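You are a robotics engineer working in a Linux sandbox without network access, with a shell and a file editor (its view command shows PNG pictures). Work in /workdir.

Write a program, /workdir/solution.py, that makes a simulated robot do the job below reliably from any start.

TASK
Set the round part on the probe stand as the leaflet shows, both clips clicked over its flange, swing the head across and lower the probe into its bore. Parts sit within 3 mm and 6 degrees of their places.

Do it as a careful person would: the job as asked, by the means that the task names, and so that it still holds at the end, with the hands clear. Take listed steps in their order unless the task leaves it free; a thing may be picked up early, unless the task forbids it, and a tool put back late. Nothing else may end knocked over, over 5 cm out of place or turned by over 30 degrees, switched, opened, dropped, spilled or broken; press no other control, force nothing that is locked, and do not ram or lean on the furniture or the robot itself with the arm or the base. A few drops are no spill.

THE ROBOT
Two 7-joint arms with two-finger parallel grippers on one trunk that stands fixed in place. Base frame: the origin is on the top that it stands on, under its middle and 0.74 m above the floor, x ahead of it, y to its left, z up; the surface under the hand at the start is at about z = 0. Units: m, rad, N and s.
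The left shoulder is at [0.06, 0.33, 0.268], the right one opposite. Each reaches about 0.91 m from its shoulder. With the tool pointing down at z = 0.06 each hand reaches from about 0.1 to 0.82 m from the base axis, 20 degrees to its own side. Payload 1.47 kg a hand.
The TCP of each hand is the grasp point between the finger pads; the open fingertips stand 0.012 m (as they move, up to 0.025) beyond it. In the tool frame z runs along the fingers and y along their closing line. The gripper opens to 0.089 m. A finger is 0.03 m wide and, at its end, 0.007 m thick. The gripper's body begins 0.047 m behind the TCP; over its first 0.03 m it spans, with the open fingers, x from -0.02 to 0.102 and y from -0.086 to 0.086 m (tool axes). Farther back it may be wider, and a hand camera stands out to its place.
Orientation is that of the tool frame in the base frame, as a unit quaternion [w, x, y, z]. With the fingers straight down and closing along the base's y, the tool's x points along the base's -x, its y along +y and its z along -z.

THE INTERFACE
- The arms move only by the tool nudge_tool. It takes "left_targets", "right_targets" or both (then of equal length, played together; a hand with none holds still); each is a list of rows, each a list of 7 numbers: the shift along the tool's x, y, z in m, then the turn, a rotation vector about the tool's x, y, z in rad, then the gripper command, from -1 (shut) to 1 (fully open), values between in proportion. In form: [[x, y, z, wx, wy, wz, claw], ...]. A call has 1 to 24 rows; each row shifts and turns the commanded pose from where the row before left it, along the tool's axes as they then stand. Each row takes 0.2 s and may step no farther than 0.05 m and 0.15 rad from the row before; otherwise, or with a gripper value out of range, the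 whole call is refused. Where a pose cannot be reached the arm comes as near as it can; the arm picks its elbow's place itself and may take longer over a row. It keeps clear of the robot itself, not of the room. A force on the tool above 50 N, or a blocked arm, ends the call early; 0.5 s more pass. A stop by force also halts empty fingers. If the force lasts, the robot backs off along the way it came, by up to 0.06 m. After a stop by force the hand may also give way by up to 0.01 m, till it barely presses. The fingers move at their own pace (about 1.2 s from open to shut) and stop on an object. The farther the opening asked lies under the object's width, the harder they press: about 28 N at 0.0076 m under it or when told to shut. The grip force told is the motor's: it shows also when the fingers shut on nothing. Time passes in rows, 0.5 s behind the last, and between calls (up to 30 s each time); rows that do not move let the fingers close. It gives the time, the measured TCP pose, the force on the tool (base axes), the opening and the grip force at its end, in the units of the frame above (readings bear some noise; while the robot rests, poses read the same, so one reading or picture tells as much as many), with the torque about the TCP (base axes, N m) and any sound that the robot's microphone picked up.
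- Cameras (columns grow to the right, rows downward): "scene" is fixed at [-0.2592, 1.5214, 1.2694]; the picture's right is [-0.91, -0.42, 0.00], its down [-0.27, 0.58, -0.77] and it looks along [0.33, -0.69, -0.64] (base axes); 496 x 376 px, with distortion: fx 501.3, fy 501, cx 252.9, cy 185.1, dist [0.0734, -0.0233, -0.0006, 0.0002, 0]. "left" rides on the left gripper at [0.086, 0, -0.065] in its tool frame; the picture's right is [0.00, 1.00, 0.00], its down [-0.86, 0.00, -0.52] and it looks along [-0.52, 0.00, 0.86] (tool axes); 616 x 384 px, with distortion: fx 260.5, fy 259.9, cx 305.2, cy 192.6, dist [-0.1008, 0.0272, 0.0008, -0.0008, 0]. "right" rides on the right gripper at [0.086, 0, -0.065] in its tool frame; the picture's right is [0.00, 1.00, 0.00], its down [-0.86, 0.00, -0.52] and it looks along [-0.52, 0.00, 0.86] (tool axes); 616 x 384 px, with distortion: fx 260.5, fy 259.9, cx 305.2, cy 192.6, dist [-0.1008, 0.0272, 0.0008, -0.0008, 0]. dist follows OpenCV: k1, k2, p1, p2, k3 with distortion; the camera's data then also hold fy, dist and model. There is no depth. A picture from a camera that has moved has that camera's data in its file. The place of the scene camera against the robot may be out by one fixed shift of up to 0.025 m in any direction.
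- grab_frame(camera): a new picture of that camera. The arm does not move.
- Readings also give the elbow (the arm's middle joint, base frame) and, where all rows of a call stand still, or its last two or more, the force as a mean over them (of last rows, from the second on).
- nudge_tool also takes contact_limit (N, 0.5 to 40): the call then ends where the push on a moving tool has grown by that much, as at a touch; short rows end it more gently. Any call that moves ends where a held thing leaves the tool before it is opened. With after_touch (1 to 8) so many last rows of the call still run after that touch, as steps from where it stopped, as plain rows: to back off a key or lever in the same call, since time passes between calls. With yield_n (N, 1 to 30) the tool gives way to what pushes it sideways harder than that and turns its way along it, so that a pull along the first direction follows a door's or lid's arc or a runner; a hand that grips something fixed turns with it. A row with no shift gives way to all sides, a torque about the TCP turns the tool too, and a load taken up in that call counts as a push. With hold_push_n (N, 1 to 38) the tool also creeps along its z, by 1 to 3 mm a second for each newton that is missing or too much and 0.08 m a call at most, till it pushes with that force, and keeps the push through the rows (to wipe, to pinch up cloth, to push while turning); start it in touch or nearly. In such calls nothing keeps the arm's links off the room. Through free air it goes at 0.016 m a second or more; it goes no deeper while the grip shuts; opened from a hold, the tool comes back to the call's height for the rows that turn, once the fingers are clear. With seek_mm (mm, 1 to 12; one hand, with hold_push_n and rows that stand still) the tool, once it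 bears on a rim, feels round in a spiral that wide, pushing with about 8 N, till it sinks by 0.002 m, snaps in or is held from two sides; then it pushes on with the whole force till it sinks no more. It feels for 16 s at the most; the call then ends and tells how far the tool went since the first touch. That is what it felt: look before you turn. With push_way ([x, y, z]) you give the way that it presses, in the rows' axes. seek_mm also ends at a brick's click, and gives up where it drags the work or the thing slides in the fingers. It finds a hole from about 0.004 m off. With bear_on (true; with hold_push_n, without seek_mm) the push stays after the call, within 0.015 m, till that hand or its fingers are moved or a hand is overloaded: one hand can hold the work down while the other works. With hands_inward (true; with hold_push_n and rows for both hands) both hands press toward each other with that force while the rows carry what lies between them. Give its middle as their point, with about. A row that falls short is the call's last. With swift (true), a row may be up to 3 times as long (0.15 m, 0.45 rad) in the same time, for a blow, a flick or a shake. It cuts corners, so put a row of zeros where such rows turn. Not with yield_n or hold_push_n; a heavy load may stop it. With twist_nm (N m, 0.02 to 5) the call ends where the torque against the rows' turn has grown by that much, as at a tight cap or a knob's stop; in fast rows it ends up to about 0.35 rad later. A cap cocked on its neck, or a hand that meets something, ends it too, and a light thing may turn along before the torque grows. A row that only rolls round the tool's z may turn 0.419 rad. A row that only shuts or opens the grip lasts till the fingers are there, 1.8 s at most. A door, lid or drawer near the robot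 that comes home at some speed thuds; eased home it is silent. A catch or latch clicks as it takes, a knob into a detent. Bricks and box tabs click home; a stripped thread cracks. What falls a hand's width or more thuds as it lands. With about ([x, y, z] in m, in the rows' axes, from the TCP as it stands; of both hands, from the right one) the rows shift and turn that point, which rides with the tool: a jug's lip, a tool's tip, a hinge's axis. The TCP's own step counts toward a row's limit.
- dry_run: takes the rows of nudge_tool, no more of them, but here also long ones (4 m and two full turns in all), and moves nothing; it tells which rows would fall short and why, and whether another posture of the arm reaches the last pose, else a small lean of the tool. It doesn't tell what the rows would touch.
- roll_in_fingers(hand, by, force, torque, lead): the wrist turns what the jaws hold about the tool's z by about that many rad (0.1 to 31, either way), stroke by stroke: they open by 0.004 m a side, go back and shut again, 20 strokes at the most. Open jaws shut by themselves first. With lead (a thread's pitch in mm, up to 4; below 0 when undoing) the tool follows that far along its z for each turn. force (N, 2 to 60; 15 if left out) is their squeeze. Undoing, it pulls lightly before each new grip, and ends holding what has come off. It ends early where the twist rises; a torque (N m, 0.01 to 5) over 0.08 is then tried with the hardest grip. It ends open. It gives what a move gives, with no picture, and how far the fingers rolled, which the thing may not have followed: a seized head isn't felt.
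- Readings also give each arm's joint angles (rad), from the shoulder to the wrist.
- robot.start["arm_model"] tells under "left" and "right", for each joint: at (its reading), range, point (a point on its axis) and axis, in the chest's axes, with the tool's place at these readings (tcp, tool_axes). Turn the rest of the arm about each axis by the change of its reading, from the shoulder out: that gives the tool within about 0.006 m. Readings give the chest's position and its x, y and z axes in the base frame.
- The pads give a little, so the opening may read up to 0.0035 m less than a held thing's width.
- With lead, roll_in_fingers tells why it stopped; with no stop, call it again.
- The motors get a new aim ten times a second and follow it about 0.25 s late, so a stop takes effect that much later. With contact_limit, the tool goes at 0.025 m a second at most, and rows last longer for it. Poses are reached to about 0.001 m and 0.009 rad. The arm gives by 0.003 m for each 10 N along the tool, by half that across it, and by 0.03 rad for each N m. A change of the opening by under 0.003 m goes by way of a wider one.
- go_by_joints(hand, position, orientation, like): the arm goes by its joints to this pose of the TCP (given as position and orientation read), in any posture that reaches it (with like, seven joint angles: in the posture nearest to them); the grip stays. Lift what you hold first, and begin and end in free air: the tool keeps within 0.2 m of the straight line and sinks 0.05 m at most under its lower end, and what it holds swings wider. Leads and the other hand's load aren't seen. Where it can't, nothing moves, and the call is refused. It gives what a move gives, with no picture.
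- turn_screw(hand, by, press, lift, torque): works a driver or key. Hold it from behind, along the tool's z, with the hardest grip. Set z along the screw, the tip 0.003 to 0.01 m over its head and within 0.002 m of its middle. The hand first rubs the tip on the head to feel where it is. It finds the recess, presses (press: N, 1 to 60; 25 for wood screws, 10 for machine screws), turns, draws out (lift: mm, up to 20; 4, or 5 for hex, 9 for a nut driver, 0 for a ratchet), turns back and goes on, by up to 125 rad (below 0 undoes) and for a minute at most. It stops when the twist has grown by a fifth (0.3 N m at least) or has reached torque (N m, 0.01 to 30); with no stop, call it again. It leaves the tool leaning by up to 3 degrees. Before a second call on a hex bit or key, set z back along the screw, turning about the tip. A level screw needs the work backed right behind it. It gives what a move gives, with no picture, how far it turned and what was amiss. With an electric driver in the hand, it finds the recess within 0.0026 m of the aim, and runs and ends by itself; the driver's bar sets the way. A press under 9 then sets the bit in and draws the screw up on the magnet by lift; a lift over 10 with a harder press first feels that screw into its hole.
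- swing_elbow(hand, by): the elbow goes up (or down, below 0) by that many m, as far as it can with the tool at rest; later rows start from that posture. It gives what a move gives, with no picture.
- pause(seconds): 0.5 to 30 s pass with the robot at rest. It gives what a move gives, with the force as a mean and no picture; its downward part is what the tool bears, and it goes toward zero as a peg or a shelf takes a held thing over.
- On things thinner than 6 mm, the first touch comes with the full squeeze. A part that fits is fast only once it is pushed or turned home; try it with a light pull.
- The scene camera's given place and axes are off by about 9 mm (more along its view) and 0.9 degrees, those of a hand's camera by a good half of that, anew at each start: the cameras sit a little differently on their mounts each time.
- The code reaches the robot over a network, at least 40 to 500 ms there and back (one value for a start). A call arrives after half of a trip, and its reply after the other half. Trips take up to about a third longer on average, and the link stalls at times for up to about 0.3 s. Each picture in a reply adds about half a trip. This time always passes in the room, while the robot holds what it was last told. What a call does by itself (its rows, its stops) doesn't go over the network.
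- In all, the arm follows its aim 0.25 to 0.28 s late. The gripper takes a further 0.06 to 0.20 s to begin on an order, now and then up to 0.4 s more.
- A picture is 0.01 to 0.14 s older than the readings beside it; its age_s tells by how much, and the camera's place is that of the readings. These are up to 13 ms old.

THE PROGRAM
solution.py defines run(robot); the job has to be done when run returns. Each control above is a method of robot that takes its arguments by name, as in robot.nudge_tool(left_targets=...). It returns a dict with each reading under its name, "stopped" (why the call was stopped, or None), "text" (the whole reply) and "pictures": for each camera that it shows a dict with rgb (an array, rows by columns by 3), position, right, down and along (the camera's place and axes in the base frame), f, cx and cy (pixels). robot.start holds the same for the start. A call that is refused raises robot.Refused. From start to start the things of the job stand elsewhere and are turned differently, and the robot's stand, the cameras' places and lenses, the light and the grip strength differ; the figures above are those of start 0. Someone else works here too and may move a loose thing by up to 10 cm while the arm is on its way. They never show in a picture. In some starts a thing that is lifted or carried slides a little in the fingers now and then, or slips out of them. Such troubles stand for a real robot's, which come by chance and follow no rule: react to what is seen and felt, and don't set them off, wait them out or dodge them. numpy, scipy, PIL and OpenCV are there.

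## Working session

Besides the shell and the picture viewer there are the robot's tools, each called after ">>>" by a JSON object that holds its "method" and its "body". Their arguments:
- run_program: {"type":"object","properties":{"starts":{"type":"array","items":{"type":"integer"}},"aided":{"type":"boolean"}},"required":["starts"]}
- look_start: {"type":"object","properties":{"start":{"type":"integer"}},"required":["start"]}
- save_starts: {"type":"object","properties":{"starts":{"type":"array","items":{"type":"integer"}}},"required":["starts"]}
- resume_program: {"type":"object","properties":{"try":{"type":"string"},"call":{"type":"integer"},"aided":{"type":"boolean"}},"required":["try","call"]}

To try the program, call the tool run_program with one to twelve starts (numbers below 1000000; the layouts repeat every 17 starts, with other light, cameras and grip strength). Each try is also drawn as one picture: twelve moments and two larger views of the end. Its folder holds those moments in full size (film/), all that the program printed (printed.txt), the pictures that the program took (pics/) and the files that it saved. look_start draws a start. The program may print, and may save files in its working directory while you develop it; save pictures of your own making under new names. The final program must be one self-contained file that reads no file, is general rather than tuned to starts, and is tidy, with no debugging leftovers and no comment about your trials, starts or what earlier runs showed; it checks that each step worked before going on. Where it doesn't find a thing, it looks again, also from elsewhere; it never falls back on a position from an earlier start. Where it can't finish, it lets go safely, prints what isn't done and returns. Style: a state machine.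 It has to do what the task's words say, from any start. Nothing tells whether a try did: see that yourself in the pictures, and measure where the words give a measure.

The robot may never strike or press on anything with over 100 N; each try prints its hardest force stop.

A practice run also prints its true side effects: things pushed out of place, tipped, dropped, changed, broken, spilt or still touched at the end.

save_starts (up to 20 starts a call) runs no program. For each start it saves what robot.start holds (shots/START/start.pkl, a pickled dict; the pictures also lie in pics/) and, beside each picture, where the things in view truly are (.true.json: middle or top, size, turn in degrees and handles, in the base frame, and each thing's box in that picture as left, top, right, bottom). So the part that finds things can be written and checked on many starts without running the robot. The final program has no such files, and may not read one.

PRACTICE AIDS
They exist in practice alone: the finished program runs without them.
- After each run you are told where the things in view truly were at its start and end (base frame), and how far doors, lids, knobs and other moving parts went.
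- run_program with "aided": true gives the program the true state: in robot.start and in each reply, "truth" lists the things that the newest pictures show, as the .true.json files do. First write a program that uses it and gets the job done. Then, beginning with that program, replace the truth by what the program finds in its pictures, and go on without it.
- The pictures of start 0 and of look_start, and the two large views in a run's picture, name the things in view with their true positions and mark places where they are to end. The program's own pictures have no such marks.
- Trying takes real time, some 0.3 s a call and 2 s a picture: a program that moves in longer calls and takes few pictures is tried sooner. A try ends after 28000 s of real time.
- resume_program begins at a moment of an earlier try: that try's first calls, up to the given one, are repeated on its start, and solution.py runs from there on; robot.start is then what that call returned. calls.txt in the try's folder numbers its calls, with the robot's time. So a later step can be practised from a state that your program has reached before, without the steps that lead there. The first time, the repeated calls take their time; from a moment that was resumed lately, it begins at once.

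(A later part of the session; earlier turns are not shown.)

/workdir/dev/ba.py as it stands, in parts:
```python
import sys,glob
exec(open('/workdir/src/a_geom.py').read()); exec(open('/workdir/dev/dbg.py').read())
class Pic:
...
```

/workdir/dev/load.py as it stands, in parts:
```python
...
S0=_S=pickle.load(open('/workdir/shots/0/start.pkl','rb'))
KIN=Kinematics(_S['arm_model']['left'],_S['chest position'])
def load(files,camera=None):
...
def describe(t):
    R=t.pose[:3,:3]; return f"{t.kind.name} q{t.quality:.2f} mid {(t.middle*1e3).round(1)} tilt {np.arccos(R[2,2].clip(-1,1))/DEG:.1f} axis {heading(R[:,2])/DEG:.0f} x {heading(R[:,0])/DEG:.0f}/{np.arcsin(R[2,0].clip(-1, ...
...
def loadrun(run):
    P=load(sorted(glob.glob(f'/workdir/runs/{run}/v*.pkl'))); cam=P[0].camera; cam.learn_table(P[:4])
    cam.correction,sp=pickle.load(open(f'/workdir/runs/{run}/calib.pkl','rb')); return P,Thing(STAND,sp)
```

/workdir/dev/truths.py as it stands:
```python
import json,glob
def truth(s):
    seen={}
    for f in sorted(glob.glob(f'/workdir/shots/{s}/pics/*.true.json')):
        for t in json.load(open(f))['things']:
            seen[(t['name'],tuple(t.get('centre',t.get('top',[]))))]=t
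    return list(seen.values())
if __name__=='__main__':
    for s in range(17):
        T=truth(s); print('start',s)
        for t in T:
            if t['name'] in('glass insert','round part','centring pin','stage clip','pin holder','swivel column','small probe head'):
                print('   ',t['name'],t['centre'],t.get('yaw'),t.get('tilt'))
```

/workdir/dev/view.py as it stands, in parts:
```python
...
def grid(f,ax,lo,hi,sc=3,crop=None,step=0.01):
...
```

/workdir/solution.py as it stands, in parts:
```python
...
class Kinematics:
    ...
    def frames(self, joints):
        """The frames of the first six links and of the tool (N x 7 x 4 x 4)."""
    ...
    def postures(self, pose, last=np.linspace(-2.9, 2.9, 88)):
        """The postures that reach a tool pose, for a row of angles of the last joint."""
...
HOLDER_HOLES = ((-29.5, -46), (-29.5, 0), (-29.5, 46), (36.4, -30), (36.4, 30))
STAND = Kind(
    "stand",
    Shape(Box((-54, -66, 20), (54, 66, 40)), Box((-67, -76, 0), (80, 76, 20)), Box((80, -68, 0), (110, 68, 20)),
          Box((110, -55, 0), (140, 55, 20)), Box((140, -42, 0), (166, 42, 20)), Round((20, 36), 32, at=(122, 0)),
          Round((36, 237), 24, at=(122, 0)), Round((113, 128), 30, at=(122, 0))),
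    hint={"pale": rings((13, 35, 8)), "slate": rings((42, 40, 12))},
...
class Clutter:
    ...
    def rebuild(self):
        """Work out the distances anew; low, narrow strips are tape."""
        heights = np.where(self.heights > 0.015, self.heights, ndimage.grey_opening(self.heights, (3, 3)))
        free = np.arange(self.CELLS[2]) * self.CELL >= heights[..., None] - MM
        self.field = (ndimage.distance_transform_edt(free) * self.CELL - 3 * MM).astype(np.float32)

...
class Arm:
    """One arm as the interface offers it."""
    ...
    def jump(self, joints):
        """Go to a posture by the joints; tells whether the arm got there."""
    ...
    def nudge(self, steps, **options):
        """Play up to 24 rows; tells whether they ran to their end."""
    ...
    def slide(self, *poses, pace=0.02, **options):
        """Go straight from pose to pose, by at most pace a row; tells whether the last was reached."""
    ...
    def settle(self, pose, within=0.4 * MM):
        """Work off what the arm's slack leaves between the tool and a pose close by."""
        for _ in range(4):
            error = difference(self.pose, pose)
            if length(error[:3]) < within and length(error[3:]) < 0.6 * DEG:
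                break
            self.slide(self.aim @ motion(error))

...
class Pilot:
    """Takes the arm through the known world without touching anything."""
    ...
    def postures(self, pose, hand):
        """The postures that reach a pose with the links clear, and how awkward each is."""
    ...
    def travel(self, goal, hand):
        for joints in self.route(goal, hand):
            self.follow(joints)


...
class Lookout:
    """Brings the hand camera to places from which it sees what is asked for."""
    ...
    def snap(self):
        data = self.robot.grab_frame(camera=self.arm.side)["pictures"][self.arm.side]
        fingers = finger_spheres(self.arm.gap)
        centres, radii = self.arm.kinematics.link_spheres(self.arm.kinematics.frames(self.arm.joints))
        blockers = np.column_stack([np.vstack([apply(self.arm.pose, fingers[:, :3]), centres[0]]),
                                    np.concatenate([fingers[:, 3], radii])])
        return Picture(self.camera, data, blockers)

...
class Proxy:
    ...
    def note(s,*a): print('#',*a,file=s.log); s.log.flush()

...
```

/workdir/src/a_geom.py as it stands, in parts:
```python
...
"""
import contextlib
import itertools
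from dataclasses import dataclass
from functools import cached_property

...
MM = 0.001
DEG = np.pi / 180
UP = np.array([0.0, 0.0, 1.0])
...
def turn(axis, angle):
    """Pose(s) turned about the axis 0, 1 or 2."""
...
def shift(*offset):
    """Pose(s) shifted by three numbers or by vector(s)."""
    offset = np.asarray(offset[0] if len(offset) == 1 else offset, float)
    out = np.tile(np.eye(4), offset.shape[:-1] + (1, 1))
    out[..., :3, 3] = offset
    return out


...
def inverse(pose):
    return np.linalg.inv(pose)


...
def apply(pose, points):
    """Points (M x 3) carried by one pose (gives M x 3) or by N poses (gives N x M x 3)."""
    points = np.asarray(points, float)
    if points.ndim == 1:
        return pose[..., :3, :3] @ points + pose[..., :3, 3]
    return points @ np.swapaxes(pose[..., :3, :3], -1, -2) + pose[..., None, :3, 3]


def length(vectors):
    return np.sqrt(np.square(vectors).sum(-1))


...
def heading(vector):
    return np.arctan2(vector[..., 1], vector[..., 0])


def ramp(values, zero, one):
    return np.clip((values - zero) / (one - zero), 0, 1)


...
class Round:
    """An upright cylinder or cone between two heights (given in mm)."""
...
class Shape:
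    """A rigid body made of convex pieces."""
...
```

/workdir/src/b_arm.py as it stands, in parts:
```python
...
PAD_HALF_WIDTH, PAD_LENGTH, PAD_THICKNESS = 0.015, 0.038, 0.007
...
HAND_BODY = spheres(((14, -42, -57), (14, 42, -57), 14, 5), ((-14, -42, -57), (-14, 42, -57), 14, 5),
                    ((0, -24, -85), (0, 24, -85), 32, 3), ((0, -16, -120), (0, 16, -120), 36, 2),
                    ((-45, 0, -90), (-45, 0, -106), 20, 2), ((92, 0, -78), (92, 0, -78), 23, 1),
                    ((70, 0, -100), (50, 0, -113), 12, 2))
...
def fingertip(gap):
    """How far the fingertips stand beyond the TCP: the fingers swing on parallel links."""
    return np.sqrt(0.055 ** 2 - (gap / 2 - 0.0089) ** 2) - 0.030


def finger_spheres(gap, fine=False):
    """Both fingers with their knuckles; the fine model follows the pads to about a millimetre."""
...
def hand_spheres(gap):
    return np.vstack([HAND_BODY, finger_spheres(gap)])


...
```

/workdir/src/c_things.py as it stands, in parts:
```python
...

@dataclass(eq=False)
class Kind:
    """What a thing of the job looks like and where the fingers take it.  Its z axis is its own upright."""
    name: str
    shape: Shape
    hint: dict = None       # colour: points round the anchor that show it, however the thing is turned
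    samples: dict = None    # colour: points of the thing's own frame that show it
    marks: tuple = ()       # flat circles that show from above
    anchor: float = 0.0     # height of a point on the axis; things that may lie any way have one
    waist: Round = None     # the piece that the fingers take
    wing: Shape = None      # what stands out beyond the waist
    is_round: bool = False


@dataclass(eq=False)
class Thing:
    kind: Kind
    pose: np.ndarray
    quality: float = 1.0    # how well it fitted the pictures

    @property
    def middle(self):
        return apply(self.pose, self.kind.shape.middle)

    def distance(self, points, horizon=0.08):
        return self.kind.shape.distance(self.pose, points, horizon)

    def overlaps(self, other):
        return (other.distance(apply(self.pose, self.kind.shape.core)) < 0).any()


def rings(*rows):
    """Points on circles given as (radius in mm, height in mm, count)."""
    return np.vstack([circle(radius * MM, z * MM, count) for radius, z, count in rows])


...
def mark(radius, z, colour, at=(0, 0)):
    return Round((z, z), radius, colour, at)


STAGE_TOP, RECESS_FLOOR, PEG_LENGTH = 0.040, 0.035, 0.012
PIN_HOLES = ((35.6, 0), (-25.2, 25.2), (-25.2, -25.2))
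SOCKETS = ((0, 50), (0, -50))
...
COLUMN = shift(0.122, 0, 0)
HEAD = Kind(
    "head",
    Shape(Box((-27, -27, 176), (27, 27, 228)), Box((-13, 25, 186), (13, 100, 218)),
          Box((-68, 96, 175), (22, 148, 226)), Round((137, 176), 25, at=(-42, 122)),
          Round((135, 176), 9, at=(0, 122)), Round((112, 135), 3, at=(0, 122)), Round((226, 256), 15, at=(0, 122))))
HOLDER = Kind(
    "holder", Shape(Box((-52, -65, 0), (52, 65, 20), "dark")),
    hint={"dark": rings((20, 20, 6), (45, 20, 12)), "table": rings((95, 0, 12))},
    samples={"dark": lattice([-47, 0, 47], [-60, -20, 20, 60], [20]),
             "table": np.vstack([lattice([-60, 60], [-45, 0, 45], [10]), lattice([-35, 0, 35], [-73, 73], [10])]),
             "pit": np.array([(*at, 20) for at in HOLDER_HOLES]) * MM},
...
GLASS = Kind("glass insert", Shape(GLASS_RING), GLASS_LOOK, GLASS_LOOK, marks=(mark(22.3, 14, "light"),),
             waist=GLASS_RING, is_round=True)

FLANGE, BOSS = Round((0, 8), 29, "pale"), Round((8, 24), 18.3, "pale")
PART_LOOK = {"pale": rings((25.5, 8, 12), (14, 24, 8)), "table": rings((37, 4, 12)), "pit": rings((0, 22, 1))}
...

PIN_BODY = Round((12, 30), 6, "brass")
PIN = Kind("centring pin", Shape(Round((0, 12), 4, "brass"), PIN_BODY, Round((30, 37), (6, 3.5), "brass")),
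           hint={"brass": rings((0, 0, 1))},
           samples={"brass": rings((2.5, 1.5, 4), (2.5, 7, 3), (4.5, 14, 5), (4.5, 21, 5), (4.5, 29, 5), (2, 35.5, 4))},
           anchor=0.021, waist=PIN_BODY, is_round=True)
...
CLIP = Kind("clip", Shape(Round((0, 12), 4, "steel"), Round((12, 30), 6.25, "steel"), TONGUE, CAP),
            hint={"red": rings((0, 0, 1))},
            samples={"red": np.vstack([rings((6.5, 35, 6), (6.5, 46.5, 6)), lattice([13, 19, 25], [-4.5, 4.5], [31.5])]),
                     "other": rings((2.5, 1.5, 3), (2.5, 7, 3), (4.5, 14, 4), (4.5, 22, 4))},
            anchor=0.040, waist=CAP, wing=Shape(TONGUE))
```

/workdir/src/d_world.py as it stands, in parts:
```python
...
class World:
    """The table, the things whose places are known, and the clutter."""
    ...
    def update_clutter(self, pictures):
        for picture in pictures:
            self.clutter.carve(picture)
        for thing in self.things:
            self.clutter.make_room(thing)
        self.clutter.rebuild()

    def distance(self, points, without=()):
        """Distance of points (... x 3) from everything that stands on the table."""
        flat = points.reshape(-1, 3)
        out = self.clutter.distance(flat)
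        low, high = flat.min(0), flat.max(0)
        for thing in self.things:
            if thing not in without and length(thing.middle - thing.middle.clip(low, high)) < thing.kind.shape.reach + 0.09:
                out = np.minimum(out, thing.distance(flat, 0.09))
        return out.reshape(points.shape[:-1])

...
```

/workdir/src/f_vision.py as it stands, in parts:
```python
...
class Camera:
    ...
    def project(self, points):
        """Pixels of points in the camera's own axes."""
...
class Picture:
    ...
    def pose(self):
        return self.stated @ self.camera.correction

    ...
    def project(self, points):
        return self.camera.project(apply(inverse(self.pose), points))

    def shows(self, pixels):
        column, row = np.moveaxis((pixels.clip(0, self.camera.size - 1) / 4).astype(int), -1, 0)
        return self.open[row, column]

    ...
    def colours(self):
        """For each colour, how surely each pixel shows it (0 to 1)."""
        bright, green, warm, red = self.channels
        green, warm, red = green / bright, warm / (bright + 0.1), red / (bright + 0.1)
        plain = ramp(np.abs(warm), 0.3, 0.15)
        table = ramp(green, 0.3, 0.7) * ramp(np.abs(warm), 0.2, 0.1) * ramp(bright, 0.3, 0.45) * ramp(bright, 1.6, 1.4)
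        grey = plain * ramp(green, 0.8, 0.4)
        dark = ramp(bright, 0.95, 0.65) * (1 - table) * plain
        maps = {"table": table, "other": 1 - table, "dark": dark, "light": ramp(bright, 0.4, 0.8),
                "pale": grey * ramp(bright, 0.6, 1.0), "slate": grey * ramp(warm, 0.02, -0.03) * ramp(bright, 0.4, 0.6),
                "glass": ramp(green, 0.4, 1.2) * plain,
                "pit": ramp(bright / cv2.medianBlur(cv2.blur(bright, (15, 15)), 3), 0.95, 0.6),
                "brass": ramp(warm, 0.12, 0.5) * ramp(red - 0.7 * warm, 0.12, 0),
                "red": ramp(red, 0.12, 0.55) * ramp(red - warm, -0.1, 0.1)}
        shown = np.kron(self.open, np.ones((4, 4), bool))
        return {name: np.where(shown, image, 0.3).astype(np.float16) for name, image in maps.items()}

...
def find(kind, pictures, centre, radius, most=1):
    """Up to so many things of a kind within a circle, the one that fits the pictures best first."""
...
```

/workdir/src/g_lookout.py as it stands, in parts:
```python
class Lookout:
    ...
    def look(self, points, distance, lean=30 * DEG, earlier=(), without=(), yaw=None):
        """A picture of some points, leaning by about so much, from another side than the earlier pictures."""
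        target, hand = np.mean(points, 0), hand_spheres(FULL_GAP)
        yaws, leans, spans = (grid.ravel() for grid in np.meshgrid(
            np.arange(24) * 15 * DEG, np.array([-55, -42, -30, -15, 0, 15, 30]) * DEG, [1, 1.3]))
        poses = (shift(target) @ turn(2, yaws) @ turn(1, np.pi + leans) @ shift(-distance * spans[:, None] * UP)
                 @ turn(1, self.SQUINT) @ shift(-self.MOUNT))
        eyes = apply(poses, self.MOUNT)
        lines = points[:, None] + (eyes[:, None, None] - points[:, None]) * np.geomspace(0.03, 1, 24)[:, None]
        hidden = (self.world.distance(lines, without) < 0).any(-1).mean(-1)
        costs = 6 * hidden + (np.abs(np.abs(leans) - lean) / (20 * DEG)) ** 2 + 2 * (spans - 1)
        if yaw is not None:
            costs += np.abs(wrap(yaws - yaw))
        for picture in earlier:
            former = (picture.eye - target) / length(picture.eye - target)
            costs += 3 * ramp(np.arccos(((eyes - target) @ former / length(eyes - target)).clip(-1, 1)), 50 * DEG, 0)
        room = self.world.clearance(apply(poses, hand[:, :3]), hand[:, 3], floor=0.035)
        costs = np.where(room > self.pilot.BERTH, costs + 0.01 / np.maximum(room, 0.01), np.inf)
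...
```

View /workdir/pics/a.png

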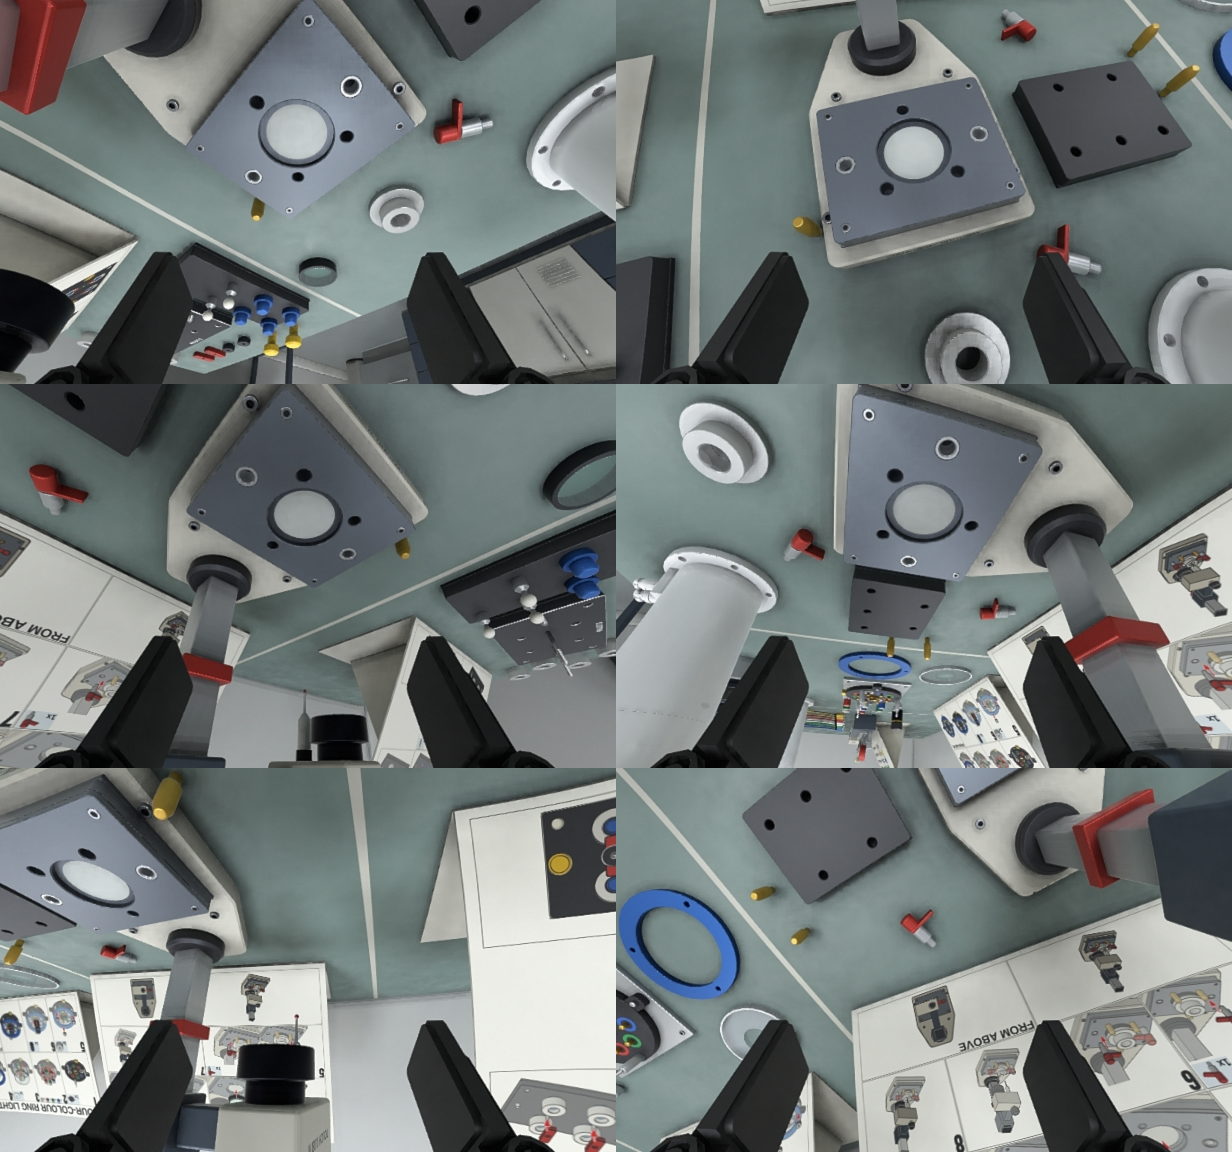

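```bash
cd /workdir && python - <<'E'
import re
p='src/d_world.py'; s=open(p).read()
a=s.index('    def distance(self, points, without=()):')
s=s[:a]+'''    def altered(self, without=(), added=()):
        """The same world with some things taken out or put in."""
        other = copy.copy(self)
        other.things = [thing for thing in self.things if thing not in without] + list(added)
        return other

    def distance(self, points, horizon=0.09):
        """Distance of points (... x 3) from everything that stands on the table."""
        flat = points.reshape(-1, 3)
        out = self.clutter.distance(flat)
        low, high = flat.min(0, initial=9), flat.max(0, initial=-9)
        for thing in self.things:
            if length(thing.middle - thing.middle.clip(low, high)) < thing.kind.shape.reach + horizon:
                out = np.minimum(out, thing.distance(flat, horizon))
        return out.reshape(points.shape[:-1])

    def clearance(self, centres, radii, floor=0.0):
        """The least room round each set of spheres (... x M), the table at the floor's height included."""
        return (np.minimum(self.distance(centres, radii.max() + 0.04), centres[..., 2] - floor) - radii).min(-1)
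'''
open(p,'w').write(s)
p='src/a_geom.py'; s=open(p).read()
s=s.replace("import contextlib\n","import contextlib\nimport copy\n").replace("from functools import cached_property","from functools import cache, cached_property")
open(p,'w').write(s)
p='src/g_lookout.py'; s=open(p).read()
s=s.replace("self.world.distance(lines, without)","self.world.altered(without).distance(lines)")
open(p,'w').write(s)
p='src/c_things.py'; s=open(p).read()
a=s.index('FLANGE, BOSS ='); b=s.index('PIN_BODY =')
s=s[:a]+'''FLANGE, BOSS = Round((0, 8), 29), Round((8, 24), 18.3, "pale")
PART_LOOK = {"pale": rings((25.5, 8, 12), (14, 24, 8)), "dull": rings((36, 4, 12))}
PART = Kind("round part", Shape(FLANGE, mark(29, 8, "pale"), BOSS), PART_LOOK, PART_LOOK,
            marks=(mark(18.3, 24, "pale"), mark(10, 24, "dark")), waist=BOSS, wing=Shape(FLANGE), is_round=True)

'''+s[b:]
s=s.replace('''    def overlaps(self, other):''','''    @property
    def is_upright(self):
        return self.pose[2, 2] > np.cos(15 * DEG)

    def overlaps(self, other):''')
s=s.replace('''    is_round: bool = False

''','''    is_round: bool = False

    @property
    def width(self):
        return 2 * self.waist.radii[0]

''',1)
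s+='''

@dataclass(eq=False)
class Seat:
    """A place for a thing to go, straight down."""
    name: str
    kind: Kind
    pose: np.ndarray
    depth: float = 0.0      # how far above its place the thing may meet a rim
    drop: float = 0.0       # how much of that depth it may slide down by itself
    any_spin: bool = True
    thing: Thing = None     # what has been seen to sit in it


def leaflet(stand):
    """The seats on the stand, in the order in which the leaflet fills them."""
    def on_stage(at, z):
        return stand @ shift(at[0] * MM, at[1] * MM, z)

    floor = STAGE_TOP - PEG_LENGTH
    return [Seat("the glass insert", GLASS, on_stage((0, 0), RECESS_FLOOR), STAGE_TOP - RECESS_FLOOR),
            *(Seat(f"centring pin {k + 1}", PIN, on_stage(at, floor), PEG_LENGTH, 6 * MM) for k, at in enumerate(PIN_HOLES)),
            Seat("the round part", PART, on_stage((0, 0), RECESS_FLOOR + 0.014), 0.016),
            *(Seat(f"the {side} clip", CLIP, on_stage(at, floor) @ turn(2, heading(-np.array(at))), PEG_LENGTH, any_spin=False)
              for side, at in zip(("left", "right"), SOCKETS))]
'''
open(p,'w').write(s)
p='src/f_vision.py'; s=open(p).read()
s=s.replace('''        dark = ramp(bright, 0.95, 0.65) * (1 - table) * plain
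''','''        dark, pale = ramp(bright, 0.95, 0.65) * (1 - table) * plain, grey * ramp(bright, 0.6, 1.0)
''').replace('''"pale": grey * ramp(bright, 0.6, 1.0), "slate"''','''"pale": pale, "dull": 1 - pale, "slate"''')
open(p,'w').write(s)
E
cat > src/h_grasp.py <<'E'


# ---------------------------------------------------------------- choosing grips

SPINS = np.arange(24) * 15 * DEG
HOVER = 0.045


@cache
def holds(kind):
    """Tool poses in a thing's frame that pinch its waist along its y: the poses, their tilts and how unsure each is."""
    tilts, across, along = (grid.ravel() for grid in np.meshgrid(
        np.arange(-9, 10), np.arange(-24, 25, 3) * MM, np.arange(-12, 20, 1.5) * MM, indexing="ij"))
    tip, (low, high) = fingertip(kind.width), kind.waist.heights
    poses = (shift(0, 0, (low + high) / 2) @ turn(1, np.pi + tilts * 10 * DEG)
             @ shift(np.stack([across, 0 * across, along - tip], 1)))
    line = apply(inverse(poses), np.linspace(low + MM, high - MM, 30)[:, None] * UP)
    inside = np.minimum(PAD_HALF_WIDTH - np.abs(line[..., 0]), tip - line[..., 2])
    bite = np.sqrt(ramp(inside, 0.5 * MM, 5 * MM)).mean(1) * (high - low - 2 * MM)
    costs = (7 * MM / np.maximum(bite, MM)) ** 2 + 0.3 * (across / PAD_HALF_WIDTH) ** 2
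    keep = bite > 3 * MM
    return poses[keep], tilts[keep], costs[keep]


def squared_up(thing):
    """A round thing's pose spun about its axis so that its y lies level."""
    if not thing.kind.is_round or thing.is_upright:
        return thing.pose
    return thing.pose @ turn(2, heading(thing.pose[2, :2]))


@dataclass
class Access:
    """One way for the hand to come to a thing or to its seat."""
    grip: np.ndarray        # the tool's pose there
    lift: np.ndarray        # the straight way from there into free air
    joints: np.ndarray      # the posture at the end of that way
    opening: float
    hold: np.ndarray        # the tool's pose in the thing's frame


class Accesses:
    """All the ways to have the fingers on a thing at one pose, with a cost for each spin and hold.

    The hand is checked for all of them at once, the arm only for those that come into question.
    """

    def __init__(self, pilot, world, kind, pose, play, slants=(0,), drop=0.0):
        self.pilot, self.opening, self.arms = pilot, kind.width + 2 * play, {}
        poses, self.tilts, _ = holds(kind)
        self.holds = turn(2, SPINS)[:, None] @ poses
        self.grips = pose @ self.holds
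        if kind.wing:
            world = world.altered(added=[Thing(Kind("wing", kind.wing), pose)])
        opened, shut = finger_spheres(self.opening, fine=True), finger_spheres(kind.width, fine=True)
        tips = shut[(shut[:, 3] < 2 * MM) & (np.abs(shut[:, 0]) > 0.013)]
        raised = np.zeros(self.grips.shape[:2])
        if drop:
            raised = np.clip(STAGE_TOP * 0 + pose[2, 3] + PEG_LENGTH + 3 * MM - apply(self.grips, tips[:, :3])[..., 2].min(-1), 0, drop)
            self.grips = shift(raised[..., None] * UP) @ self.grips
        self.costs = 0.3 * (np.arccos(-self.grips[..., 2, 2].clip(-1, 1)) / (45 * DEG)) ** 2 + 100 * raised
        room = self.room(world, self.grips, np.full(raised.shape, 0.02),
                         ((tips, MM), (HAND_BODY, 5 * MM), (opened, MM), (shut, MM)))
        self.lifts, best = np.zeros(raised.shape + (3,)), np.zeros(raised.shape)
        for slant in slants:
            lifts = (1 - slant) * UP - slant * self.grips[..., :3, 2]
            lifts, left = HOVER * lifts / length(lifts)[..., None], np.where(best < 0.8 * room, room, 0)
            for share, berth in ((1, 8 * MM), (0.6, 5 * MM), (0.25, 5 * MM)):
                left = self.room(world, shift(share * lifts) @ self.grips, left, ((HAND_BODY, berth), (opened, MM)))
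            self.lifts[left > best], best = lifts[left > best], np.maximum(left, best)
        self.costs += np.where(best > 0, 1.2 * MM / (best + 0.4 * MM), np.inf)

    @staticmethod
    def room(world, grips, room, parts):
        """What is left of the room once some more parts of the hand, each with its berth, have been checked."""
        room = room.copy()
        for part, berth in parts:
            left = room > 0
            centres = apply(grips[left], part[:, :3])
            room[left] = np.minimum(room[left], world.clearance(centres, part[:, 3]) - berth)
        return room

    def checked(self, spin, hold):
        """The access, if the arm has been checked for it; otherwise that is done, which may raise its cost."""
        key, grip, lift = (spin, self.tilts[hold]), self.grips[spin, hold], self.lifts[spin, hold]
        posture = self.pilot.posture(shift(lift) @ grip, grip, hand_spheres(self.opening))
        if key in self.arms and posture:
            return Access(grip, lift, posture[1], self.opening, self.holds[spin, hold])
        self.costs[spin, self.tilts == key[1]] += max(posture[0], 0) if posture else np.inf
        self.arms[key] = posture
        return None


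def best_transfer(kind, picks, puts, any_spin, limit):
    """The cheapest pair of accesses with one hold, as (cost, pick, put); None if there is none under the limit."""
    while True:
        totals = picks.costs + (puts.costs.min(0) if any_spin else puts.costs) + holds(kind)[2]
        spin, hold = np.unravel_index(totals.argmin(), totals.shape)
        if not totals[spin, hold] < limit:
            return None
        pick = picks.checked(spin, hold)
        put = pick and puts.checked(puts.costs[:, hold].argmin() if any_spin else spin, hold)
        if put:
            return totals[spin, hold], pick, put
E
cat dev/plan0.py | head -60; python - <<'E'
import json,glob,sys
sys.path.insert(0,'/workdir/dev')
from truths import truth
for s in (6,8):
  for t in truth(s):
    if t['name'] in ('stage clip','centring pin','pin holder'): print(t)
E
cat runs/012_start4/printed.txt | head -30
```

```text
from scipy.sparse import csgraph
STAND0=Shape(Box((-78,-72,0),(170,72,22)),Box((-60,-65,0),(60,65,42)),Round((0,230),38,at=(122,0)),Box((55,95,110),(150,150,265)),Box((100,0,175),(145,120,225)))
class World0:
    def __init__(s,y0,leafx=0.586,leafy=0.47):
        s.things=[(STAND0,shift(0.264,y0,0)),(MAST,np.eye(4)),(Shape(Box((-100,-230,0),(100,230,60)),Box((-55,-230,0),(100,230,130)),Box((0,-230,0),(100,230,200)),Box((40,-230,0),(100,230,270))),shift(leafx-0.02,leafy,0)),
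          (Shape(Box((-100,-215,0),(100,215,60)),Box((-55,-215,0),(100,215,130)),Box((0,-215,0),(100,215,200)),Box((40,-215,0),(100,215,270))),shift(0.393,y0+0.467,0)),
          (Shape(Box((-50,-50,0),(250,400,60))),shift(0,y0+0.259,0)),(Shape(Round((0,900),40)),shift(-0.05,0,0))]
    def clearance(s,P,r,floor=0.04):
        f=P.reshape(-1,3); d=f[:,2]-floor
        for sh,T in s.things: d=np.minimum(d,sh.distance(T,f,0.1))
        return (d.reshape(P.shape[:-1])-r).min(-1)
def room(k,w,Q,hand,floor=0.04):
    F=k.frames(Q); c,r=k.link_spheres(F)
    return np.minimum(np.minimum(w.clearance(c,r)-0.012,w.clearance(apply(F[:,6],hand[:,:3]),hand[:,3],floor)-0.005),k.self_clearance(F,hand)-0.03)
def route(k,w,q0,q1,hand,floor):
    rng=np.random.default_rng(0)
    def free(a,b):
        n=int(np.abs(a-b).max()/0.05)+2
        return room(k,w,np.linspace(a,b,n+2)[1:-1],hand,floor).min()>-0.002
    if free(q0,q1): return [q1]
    t=rng.uniform(-0.2,1.2,(400,1)).clip(0,1); N=q0*(1-t)+q1*t+rng.normal(0,0.4,(400,7)); N=N[k.slack(N)>0.1]; N=N[room(k,w,N,hand,floor)>0.02][:100]
    N=np.vstack([q0,q1,N]); d=np.abs(N[:,None]-N[None]); C=d.max(2)+0.3*d.sum(2)+1; ok=set()
    for it in range(600):
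        D,pre=csgraph.dijkstra(C,indices=1,return_predecessors=True)
        if not np.isfinite(D[0]): break
        p=[0]
        while p[-1]!=1: p.append(pre[p[-1]])
        for e in zip(p,p[1:]):
            if e in ok: continue
            if free(N[e[0]],N[e[1]]): ok.add(e)
            else: C[e]=C[e[::-1]]=0; break
        else: return [N[i] for i in p[1:]]
def travel(a,w,T,floor=0.04,name=''):
    k=a.k; hand=hand_spheres(a.gap); Q=k.postures(T)
    if len(Q):
        r=room(k,w,Q,hand,floor); Q=Q[r>0]; r=r[r>0]
    if not len(Q): print('no posture',name); return False
    q=Q[(0.15*np.abs(Q-a.q).sum(1)-40*np.minimum(r,0.03)-3*k.frames(Q)[:,2,2,3]-np.minimum(k.slack(Q),0.4)*3).argmin()]
    p=route(k,w,a.q,q,hand,floor)
    if p is None: print('no route',name); return False
    for x in p: a.jgo(k.frames(x)[0,6],x)
    return True
def park(robot):
    b=Dev(robot,'right'); b.go(shift(0,0,0.42-b.pose[2,3])@b.pose)
    b.jgo(shift(0.2,-0.6,0.42)@turn(2,1.5)@DOWN); return b
def view(target,dist,yaw,tilt):
    # camera optical axis: leaning `tilt` from straight down toward heading `yaw`
    R=turn(2,yaw*DEG)@turn(1,-(tilt-31)*DEG)@DOWN
    cam=np.array(target)-dist*(R[:3,:3]@np.array([-0.36,0,0.933]))
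    return shift(cam)@R@shift(-0.086,0,0.065)
{'name': 'centring pin', 'centre': [0.28, 0.265, 0.019], 'size': [0.012, 0.012, 0.037], 'yaw': -64.0, 'tilt': 0, 'foot_top_z': [0.0, 0.037], 'box': [271, 231, 276, 241]}
{'name': 'centring pin', 'centre': [0.314, 0.045, 0.019], 'size': [0.012, 0.012, 0.037], 'yaw': 74.0, 'tilt': 0, 'foot_top_z': [0.0, 0.037], 'box': [337, 290, 344, 306]}
{'name': 'centring pin', 'centre': [0.38, 0.193, 0.019], 'size': [0.012, 0.012, 0.037], 'yaw': -103.0, 'tilt': 0, 'foot_top_z': [0.0, 0.037], 'box': [325, 237, 330, 251]}
{'name': 'stage clip', 'centre': [0.067, 0.25, 0.01], 'size': [0.016, 0.035, 0.048], 'yaw': -113.0, 'tilt': 51, 'foot_top_z': [-0.019, 0.039], 'box': [179, 262, 201, 278]}
{'name': 'stage clip', 'centre': [0.393, 0.267, 0.007], 'size': [0.016, 0.035, 0.048], 'yaw': 23.0, 'tilt': 87, 'foot_top_z': [-0.003, 0.017], 'box': [304, 222, 325, 235]}
{'name': 'centring pin', 'centre': [0.238, 0.523, 0.012], 'size': [0.012, 0.012, 0.037], 'yaw': -69.0, 'tilt': 60, 'foot_top_z': [-0.003, 0.028], 'box': [255, 193, 261, 200]}
{'name': 'centring pin', 'centre': [0.309, 0.311, 0.019], 'size': [0.012, 0.012, 0.037], 'yaw': 180.0, 'tilt': 0, 'foot_top_z': [0.0, 0.037], 'box': [276, 146, 281, 159]}
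{'name': 'centring pin', 'centre': [0.272, 0.348, 0.006], 'size': [0.012, 0.012, 0.037], 'yaw': 166.0, 'tilt': 90, 'foot_top_z': [-0.002, 0.014], 'box': [279, 163, 287, 169]}
{'name': 'stage clip', 'centre': [0.244, 0.33, 0.007], 'size': [0.016, 0.035, 0.048], 'yaw': -178.0, 'tilt': 87, 'foot_top_z': [-0.003, 0.017], 'box': [288, 161, 301, 173]}
{'name': 'stage clip', 'centre': [0.154, 0.651, 0.007], 'size': [0.016, 0.035, 0.048], 'yaw': -67.0, 'tilt': 87, 'foot_top_z': [-0.003, 0.017], 'box': [243, 233, 263, 248]}
[264.012 517.419  -0.52 ] -0.001650024906570546 [ 2.446  0.91  11.14  -0.043 -1.574  0.774] [0.84, 0.89, 0.79, 0.86, 0.76, 0.73, 0.77, 0.8]
found 8
clip q0.42 mid [393.5 372.7  13.5] tilt 129.9 axis -46 x 65/-23 no clear way for the arm
real 266 cpu 63
```

```bash
cd /workdir && cat > t.py <<'E'
exec(open('dev/load.py').read())
P,st=loadrun('012_start4'); cam=P[0].camera
w=World(KIN.base); w.things+=[st,Thing(HEAD,st.pose@COLUMN)]
found=[]
for kind,n in((HOLDER,1),(GLASS,1),(PART,1),(PIN,3),(CLIP,2)):
    F=find(kind,P[:10],apply(st.pose,[0,-.08,0]),0.36,n); found+=F
    for x in F: print(describe(x))
out=[]
for x in found:
    if x.kind is not HOLDER:
        V=[p for p in P[10:] if length(p.eye-x.middle)<0.22 and p.shows(p.project(x.middle))]
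        F=find(x.kind,V,x.middle,0.03,1)
        if F: x=F[0]
        print(len(V),describe(x))
    out.append(x)
w.things+=out; w.update_clutter(P)
pickle.dump(dict(cam=(cam.correction,cam.gains,cam.table_green),things=[(t.kind.name,t.pose) for t in w.things[2:]],heights=w.clutter.heights),open('dev/w4.pkl','wb'))
E
python t.py; cat runs/012_start4/log.txt | grep '#'
```

```text
holder q0.85 mid [269.1 339.4   9.5] tilt 0.0 axis -133 x 0/0
glass insert q0.55 mid [ 91.8 659.4   6.6] tilt 0.7 axis 156 x 31/0
round part q0.73 mid [118.7 517.5  11.3] tilt 1.7 axis 55 x -165/1
centring pin q0.79 mid [343.8 244.5  19. ] tilt 7.2 axis 110 x -126/4
centring pin q0.76 mid [284.9 241.2  19.3] tilt 6.4 axis 104 x 139/-5
centring pin q0.76 mid [232.7 606.1  17.9] tilt 2.2 axis 130 x 176/-2
clip q0.65 mid [409.6 370.4   5.4] tilt 87.2 axis -164 x 106/-4
clip q0.60 mid [166.2 417.7   7.3] tilt 88.5 axis 59 x -31/-9
5 glass insert q0.79 mid [ 92.1 659.2   6.1] tilt 1.5 axis -123 x 19/1
6 round part q0.74 mid [118.4 517.8  11.2] tilt 0.3 axis -54 x -49/-0
6 centring pin q0.91 mid [343.7 245.5  17.9] tilt 1.6 axis 110 x 113/-2
6 centring pin q0.84 mid [284.9 241.8  18. ] tilt 1.7 axis 37 x -97/1
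4 centring pin q0.85 mid [231.9 606.6  18.1] tilt 0.5 axis -143 x 20/0
1 clip q0.65 mid [409.6 370.4   5.4] tilt 87.2 axis -164 x 106/-4
5 clip q0.68 mid [166.  417.9   6.3] tilt 86.0 axis 61 x -29/-4
# stand q0.70 mid [310.6 515.5 127.1] tilt 0.0 axis 55 x 0/-0
# holder q0.85 mid [269.1 339.4   9.5] tilt 0.0 axis -133 x 0/0
# glass insert q0.55 mid [ 91.8 659.4   6.6] tilt 0.7 axis 156 x 31/0
# round part q0.62 mid [118.6 517.7  11.6] tilt 0.6 axis -35 x 22/-0
# centring pin q0.80 mid [343.9 244.4  19.1] tilt 8.0 axis 113 x 151/-6
# centring pin q0.76 mid [285.  241.1  19.1] tilt 6.5 axis 103 x -153/2
# centring pin q0.75 mid [232.7 606.1  17.9] tilt 2.3 axis 132 x 68/-1
# clip q0.60 mid [166.2 417.7   7.3] tilt 88.5 axis 59 x -31/-9
# clip q0.42 mid [393.5 372.7  13.5] tilt 129.9 axis -46 x 65/-23
# close 10 glass insert q0.77 mid [ 92.1 659.2   6.1] tilt 1.8 axis -114 x 19/1
# close 13 lost round part q0.62 mid [118.6 517.7  11.6] tilt 0.6 axis -35 x 22/-0
# close 16 centring pin q0.77 mid [343.8 245.5  18.3] tilt 0.8 axis 107 x 53/-0
# close 19 centring pin q0.79 mid [285.1 242.   17.9] tilt 0.5 axis 29 x -60/-0
# close 22 centring pin q0.87 mid [231.7 606.4  18.1] tilt 0.9 axis 23 x -139/1
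# close 25 clip q0.61 mid [165.7 418.3   6.3] tilt 87.7 axis 60 x -30/-2
```

```bash
cd /workdir && cat > dev/physlib.py <<'E'

KINDS={k.name:k for k in (STAND,HEAD,HOLDER,GLASS,PART,PIN,CLIP)}
class Dev:
    def __init__(s,robot,file,fresh=True):
        if 'arm_model' not in robot.start or 'left' not in robot.start.get('pictures',{}):
            s0=pickle.load(open(f'/workdir/shots/{START}/start.pkl','rb')); robot.start={**s0,**{k:v for k,v in robot.start.items() if k!='pictures'}}
        s.robot=robot=Proxy(robot); s.arm,right=Arm(robot,'left'),Arm(robot,'right')
        if fresh:
            for a in (right,s.arm): a.slide(shift(0,0,0.38-a.pose[2,3])@a.pose,pace=0.045)
            T=shift(0.25,-0.62,0.4)@turn(2,1.5)@turn(1,np.pi)
            Q=right.kinematics.postures(T); right.jump(Q[(np.abs(Q-right.joints).sum(1)*0.1-3*right.kinematics.frames(Q)[:,2,2,3]).argmin()])
        s.w=World(s.arm.kinematics.base); s.p=Pilot(s.arm,s.w); s.L=Lookout(robot,s.p)
        d=pickle.load(open(file,'rb')); c=s.L.camera; c.correction,c.gains,c.table_green=d['cam']
        s.w.things+=[Thing(KINDS[n],p) for n,p in d['things']]; s.w.clutter.heights=d['heights']; s.w.clutter.rebuild()
        s.stand=s.of(STAND)[0]; s.seats=leaflet(s.stand.pose); s.note=robot.note
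    def of(s,k): return [t for t in s.w.things if t.kind is k]
    def save(s,name):
        c=s.L.camera; s.note('SAVE',name)
        pickle.dump(dict(cam=(c.correction,c.gains,c.table_green),things=[(t.kind.name,t.pose) for t in s.w.things[2:]],heights=s.w.clutter.heights),open(name+'.pkl','wb'))
    def plan(s,t,seat):
        t0=time.process_time(); w=s.w.altered([t]); k=t.kind
        picks=Accesses(s.p,w,k,squared_up(t),4*MM,slants=(0,0.5)); puts=Accesses(s.p,w,k,seat.pose,3*MM,drop=seat.drop)
        r=best_transfer(k,picks,puts,seat.any_spin,12)
        s.note('plan',seat.name,describe(t),'none' if r is None else (round(r[0],2),'lean',[round(np.arccos(-a.grip[2,2])/DEG) for a in r[1:]],(inverse(r[1].hold)[:3,3]*1e3).round(1)),round(time.process_time()-t0,1))
        return r
    def pick(s,t,a):
        arm=s.arm; arm.grip(a.opening); s.p.travel(a.joints,hand_spheres(a.opening)); s.L.snap()
        arm.slide(shift(a.lift*0.5)@a.grip); arm.settle(shift(a.lift*0.5)@a.grip)
        arm.slide(arm.aim@difference_pose(shift(a.lift*0.5)@a.grip,a.grip),contact_limit=4); arm.settle(a.grip)
        arm.grip(0); s.L.snap(); s.w.things.remove(t)
        s.held=inverse(a.hold)
        arm.slide(shift(a.lift)@arm.aim); s.L.snap()
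    def hand(s,t):
        v=apply(s.held,t.kind.shape.core[::2]); return np.vstack([hand_spheres(t.kind.width),np.c_[v,np.full(len(v),0.4*t.kind.shape.reach)]])
    def carry(s,t,seat,a,off=(0,0)):
        arm=s.arm; s.p.travel(a.joints,s.hand(t)); s.L.snap()
        near=shift(off[0]*MM,off[1]*MM,seat.depth+3*MM)@a.grip; arm.slide(near); arm.settle(near); s.note('seat tcp',(a.grip[:3,3]*1e3).round(1))
    def down(s,d,limit,pace=0.004): return s.arm.slide(shift(0,0,-d)@s.arm.aim,contact_limit=limit,pace=pace)
    def release(s,t,seat,a):
        s.arm.grip(a.opening); s.arm.slide(shift(a.lift)@s.arm.aim); s.L.snap(); t.pose=a.grip@inverse(a.hold); t.pose[2,3]=seat.pose[2,3]; s.w.things.append(t)
def difference_pose(a,b): return inverse(a)@b
E
cat > dev/phys1.py <<'E'
START=4
def run(robot):
    d=Dev(robot,'/workdir/dev/w4.pkl')
    pins=d.of(PIN)
    for t,seat,off in zip([d.of(GLASS)[0],*pins,d.of(PART)[0]],d.seats,[(0,0),(0,0),(1.2,0),(0,2.5),(0,0)]):
        c,a,b=d.plan(t,seat); d.pick(t,a); d.carry(t,seat,b,off)
        d.down(seat.depth+6*MM,4)
        if d.arm.pose[2,3]>b.grip[2,3]+2*MM:
            d.arm.nudge(np.zeros((4,6)),hold_push_n=8,seek_mm=5,push_way=(d.arm.pose[:3,:3].T@-UP).tolist())
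        d.down(3*MM,10,0.001)
        d.release(t,seat,b)
    d.save('w4b')
E
cat > mk.sh <<'E'
#!/bin/bash
cd /workdir; cat src/*.py $(for f in "$@"; do echo dev/$f.py; done) > solution.py; python -m py_compile solution.py && wc -l solution.py
E
chmod +x mk.sh; ./mk.sh hook physlib phys1
cat > t.py <<'E'
exec(open('dev/load.py').read())
exec(open('dev/physlib.py').read())
d=Dev.__new__(Dev); w=d.w=World(KIN.base); D=pickle.load(open('dev/w4.pkl','rb'))
w.things+=[Thing(KINDS[n],p) for n,p in D['things']]; w.clutter.heights=D['heights']; w.clutter.rebuild()
class A: kinematics=KIN; joints=np.array(S0['left_joint angles'])
d.p=Pilot(A,w); d.note=print; seats=leaflet(d.of(STAND)[0].pose)
print([len(holds(k)[0]) for k in (GLASS,PIN,PART,CLIP)])
for t,seat in zip([d.of(GLASS)[0],*d.of(PIN),d.of(PART)[0]],seats):
    d.plan(t,seat); t.pose=seat.pose
for t in d.of(CLIP):
    for seat in seats[5:]+[Seat('h',CLIP,d.of(HOLDER)[0].pose@shift(x*MM,y*MM,0.008),PEG_LENGTH,6*MM) for x,y in HOLDER_HOLES[:4:3]]: d.plan(t,seat)
E
python t.py
```

```text
1185 solution.py
[2586, 2900, 2705, 2609]
plan the glass insert glass insert q1.00 mid [ 92.1 659.2   6.1] tilt 1.5 axis -123 x 19/1 (np.float64(4.69), 'lean', [2, 0], array([ 0. ,  0. , 29.3])) 2.6
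plan centring pin 1 centring pin q1.00 mid [343.7 245.5  17.9] tilt 1.6 axis 110 x 113/-2 (np.float64(1.89), 'lean', [18, 20], array([16.2,  0. , 41.7])) 20.3
plan centring pin 2 centring pin q1.00 mid [284.9 241.8  18. ] tilt 1.7 axis 37 x -97/1 (np.float64(1.88), 'lean', [11, 10], array([-12.6,   0. ,  41.1])) 28.0
plan centring pin 3 centring pin q1.00 mid [231.9 606.6  18.1] tilt 0.5 axis -143 x 20/0 (np.float64(1.99), 'lean', [0, 0], array([-9. ,  0. , 41.4])) 19.1
plan the round part round part q1.00 mid [118.4 517.8  11.2] tilt 0.3 axis -54 x -49/-0 (np.float64(2.32), 'lean', [0, 0], array([ 0. ,  0. , 37.2])) 29.2
plan the left clip clip q1.00 mid [409.6 370.4   5.4] tilt 87.2 axis -164 x 106/-4 (np.float64(8.53), 'lean', [47, 40], array([17., -0., 56.])) 26.4
plan the right clip clip q1.00 mid [409.6 370.4   5.4] tilt 87.2 axis -164 x 106/-4 none 33.7
plan h clip q1.00 mid [409.6 370.4   5.4] tilt 87.2 axis -164 x 106/-4 (np.float64(6.69), 'lean', [8, 80], array([-48.9,  -0. ,  30.5])) 18.5
plan h clip q1.00 mid [409.6 370.4   5.4] tilt 87.2 axis -164 x 106/-4 (np.float64(7.17), 'lean', [8, 80], array([-48.9,  -0. ,  30.5])) 25.9
plan the left clip clip q1.00 mid [166.  417.9   6.3] tilt 86.0 axis 61 x -29/-4 none 26.1
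plan the right clip clip q1.00 mid [166.  417.9   6.3] tilt 86.0 axis 61 x -29/-4 none 32.8
plan h clip q1.00 mid [166.  417.9   6.3] tilt 86.0 axis 61 x -29/-4 (np.float64(6.7), 'lean', [7, 80], array([-48.9,  -0. ,  29. ])) 17.9
plan h clip q1.00 mid [166.  417.9   6.3] tilt 86.0 axis 61 x -29/-4 (np.float64(7.54), 'lean', [7, 80], array([-48.9,  -0. ,  29. ])) 23.1
```

```bash
cd /workdir && python - <<'E'
p='src/h_grasp.py'; s=open(p).read()
a=s.index('class Accesses:')
s=s[:a]+'''class Accesses:
    """All the ways to have the fingers on a thing at one pose, with a cost for each spin and hold.

    The fingertips are checked for all of them at once, the hand and the arm only for those that come into question.
    A thing that may drop into its seat is held higher by as much as keeps the fingertips off the rim.
    """

    def __init__(self, pilot, world, kind, pose, play, slants=(0,), drop=0.0):
        self.pilot, self.slants, self.opening, self.examined = pilot, slants, kind.width + 2 * play, set()
        self.world = world.altered(added=[Thing(Kind("wing", kind.wing), pose)] if kind.wing else [])
        self.opened, self.shut = finger_spheres(self.opening, fine=True), finger_spheres(kind.width, fine=True)
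        poses, self.tilts, _ = holds(kind)
        self.holds = turn(2, SPINS)[:, None] @ poses
        self.grips, self.lifts = pose @ self.holds, np.zeros(self.holds.shape[:2] + (3,))
        tips = self.shut[(self.shut[:, 3] < 2 * MM) & (np.abs(self.shut[:, 0]) > 0.013)]
        raised = np.clip(pose[2, 3] + PEG_LENGTH + 3 * MM - self.lowest(tips), 0, drop)
        self.grips[..., 2, 3] += raised
        above_table = np.minimum(self.lowest(tips), self.lowest(HAND_BODY) - 5 * MM)
        self.room = self.room_left(self.grips, np.minimum(above_table, 0.02), ((tips, MM),))
        self.costs = 0.3 * (np.arccos(-self.grips[..., 2, 2].clip(-1, 1)) / (45 * DEG)) ** 2 + 100 * raised
        self.costs += self.tightness(self.room)

    @staticmethod
    def tightness(room):
        return np.where(room > 0, 1.2 * MM / (np.abs(room) + 0.4 * MM), np.inf)

    def lowest(self, part):
        return (self.grips[..., 2, :3] @ part[:, :3].T - part[:, 3]).min(-1) + self.grips[..., 2, 3]

    def room_left(self, grips, room, parts):
        """What is left of the room once some more parts of the hand, each with its berth, have been checked."""
        room = room.copy()
        for part, berth in parts:
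            left = room > 0
            room[left] = np.minimum(room[left], self.world.clearance(apply(grips[left], part[:, :3]), part[:, 3]) - berth)
        return room

    def examine(self, group):
        """Check the whole hand and its way in for the holds of one spin and tilt."""
        grips = self.grips[group]
        room = self.room_left(grips, self.room[group], ((HAND_BODY, 5 * MM), (self.opened, MM), (self.shut, MM)))
        lifts, best = np.zeros((len(grips), 3)), np.zeros(len(grips))
        for slant in self.slants:
            lift = (1 - slant) * UP - slant * grips[0, :3, 2]
            lift, left = HOVER * lift / length(lift), np.where(best < 0.8 * room, room, 0)
            for share, berth in ((1, 8 * MM), (0.6, 5 * MM), (0.25, 5 * MM)):
                left = self.room_left(shift(share * lift) @ grips, left, ((HAND_BODY, berth), (self.opened, MM)))
            lifts[left > best], best = lift, np.maximum(left, best)
        self.lifts[group] = lifts
        self.costs[group] += self.tightness(best) - self.tightness(self.room[group])

    def checked(self, spin, hold):
        """The access, if all has been checked for it; otherwise one more check is made, which may raise its cost."""
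        tilt = self.tilts[hold]
        group = spin, (self.tilts == tilt) & np.isfinite(self.costs[spin])
        if (spin, tilt, "hand") not in self.examined:
            self.examined.add((spin, tilt, "hand"))
            return self.examine(group)
        grip, lift = self.grips[spin, hold], self.lifts[spin, hold]
        posture = self.pilot.posture(shift(lift) @ grip, grip, hand_spheres(self.opening))
        if posture and (spin, tilt, "arm") in self.examined:
            return Access(grip, lift, posture[1], self.opening, self.holds[spin, hold])
        self.examined.add((spin, tilt, "arm"))
        self.costs[group] += max(posture[0] - 0.5, 0) if posture else np.inf
        return None


def best_transfer(kind, picks, puts, any_spin, limit):
    """The cheapest pair of accesses with one hold, as (cost, pick, put); None if there is none under the limit."""
    while True:
        totals = picks.costs + (puts.costs.min(0) if any_spin else puts.costs) + holds(kind)[2]
        spin, hold = np.unravel_index(totals.argmin(), totals.shape)
        if not totals[spin, hold] < limit:
            return None
        pick = picks.checked(spin, hold)
        put = pick and puts.checked(puts.costs[:, hold].argmin() if any_spin else spin, hold)
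        if put:
            return totals[spin, hold], pick, put
'''
open(p,'w').write(s)
E
python t.py
```

```text
[2586, 2900, 2705, 2609]
plan the glass insert glass insert q1.00 mid [ 92.1 659.2   6.1] tilt 1.5 axis -123 x 19/1 (np.float64(4.04), 'lean', [2, 0], array([ 0. ,  0. , 29.3])) 0.6
plan centring pin 1 centring pin q1.00 mid [343.7 245.5  17.9] tilt 1.6 axis 110 x 113/-2 (np.float64(1.25), 'lean', [18, 20], array([16.2, -0. , 41.7])) 3.1
plan centring pin 2 centring pin q1.00 mid [284.9 241.8  18. ] tilt 1.7 axis 37 x -97/1 (np.float64(1.06), 'lean', [2, 0], array([ 9. , -0. , 41.4])) 3.6
plan centring pin 3 centring pin q1.00 mid [231.9 606.6  18.1] tilt 0.5 axis -143 x 20/0 (np.float64(1.21), 'lean', [0, 0], array([ 9. ,  0. , 41.4])) 1.8
plan the round part round part q1.00 mid [118.4 517.8  11.2] tilt 0.3 axis -54 x -49/-0 (np.float64(1.45), 'lean', [0, 0], array([ 0. ,  0. , 37.2])) 3.0
plan the left clip clip q1.00 mid [409.6 370.4   5.4] tilt 87.2 axis -164 x 106/-4 (np.float64(7.53), 'lean', [47, 40], array([17., -0., 56.])) 2.1
plan the right clip clip q1.00 mid [409.6 370.4   5.4] tilt 87.2 axis -164 x 106/-4 none 1.4
plan h clip q1.00 mid [409.6 370.4   5.4] tilt 87.2 axis -164 x 106/-4 (np.float64(5.69), 'lean', [8, 80], array([-48.9,  -0. ,  30.5])) 0.9
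plan h clip q1.00 mid [409.6 370.4   5.4] tilt 87.2 axis -164 x 106/-4 (np.float64(6.17), 'lean', [8, 80], array([-48.9,  -0. ,  30.5])) 1.7
plan the left clip clip q1.00 mid [166.  417.9   6.3] tilt 86.0 axis 61 x -29/-4 none 1.5
plan the right clip clip q1.00 mid [166.  417.9   6.3] tilt 86.0 axis 61 x -29/-4 none 1.3
plan h clip q1.00 mid [166.  417.9   6.3] tilt 86.0 axis 61 x -29/-4 (np.float64(5.7), 'lean', [7, 80], array([-48.9,  -0. ,  29. ])) 0.8
plan h clip q1.00 mid [166.  417.9   6.3] tilt 86.0 axis 61 x -29/-4 (np.float64(6.54), 'lean', [7, 80], array([-48.9,  -0. ,  29. ])) 1.2
```

```bash
cd /workdir && ./mk.sh hook physlib phys1
```

```text
1200 solution.py
```

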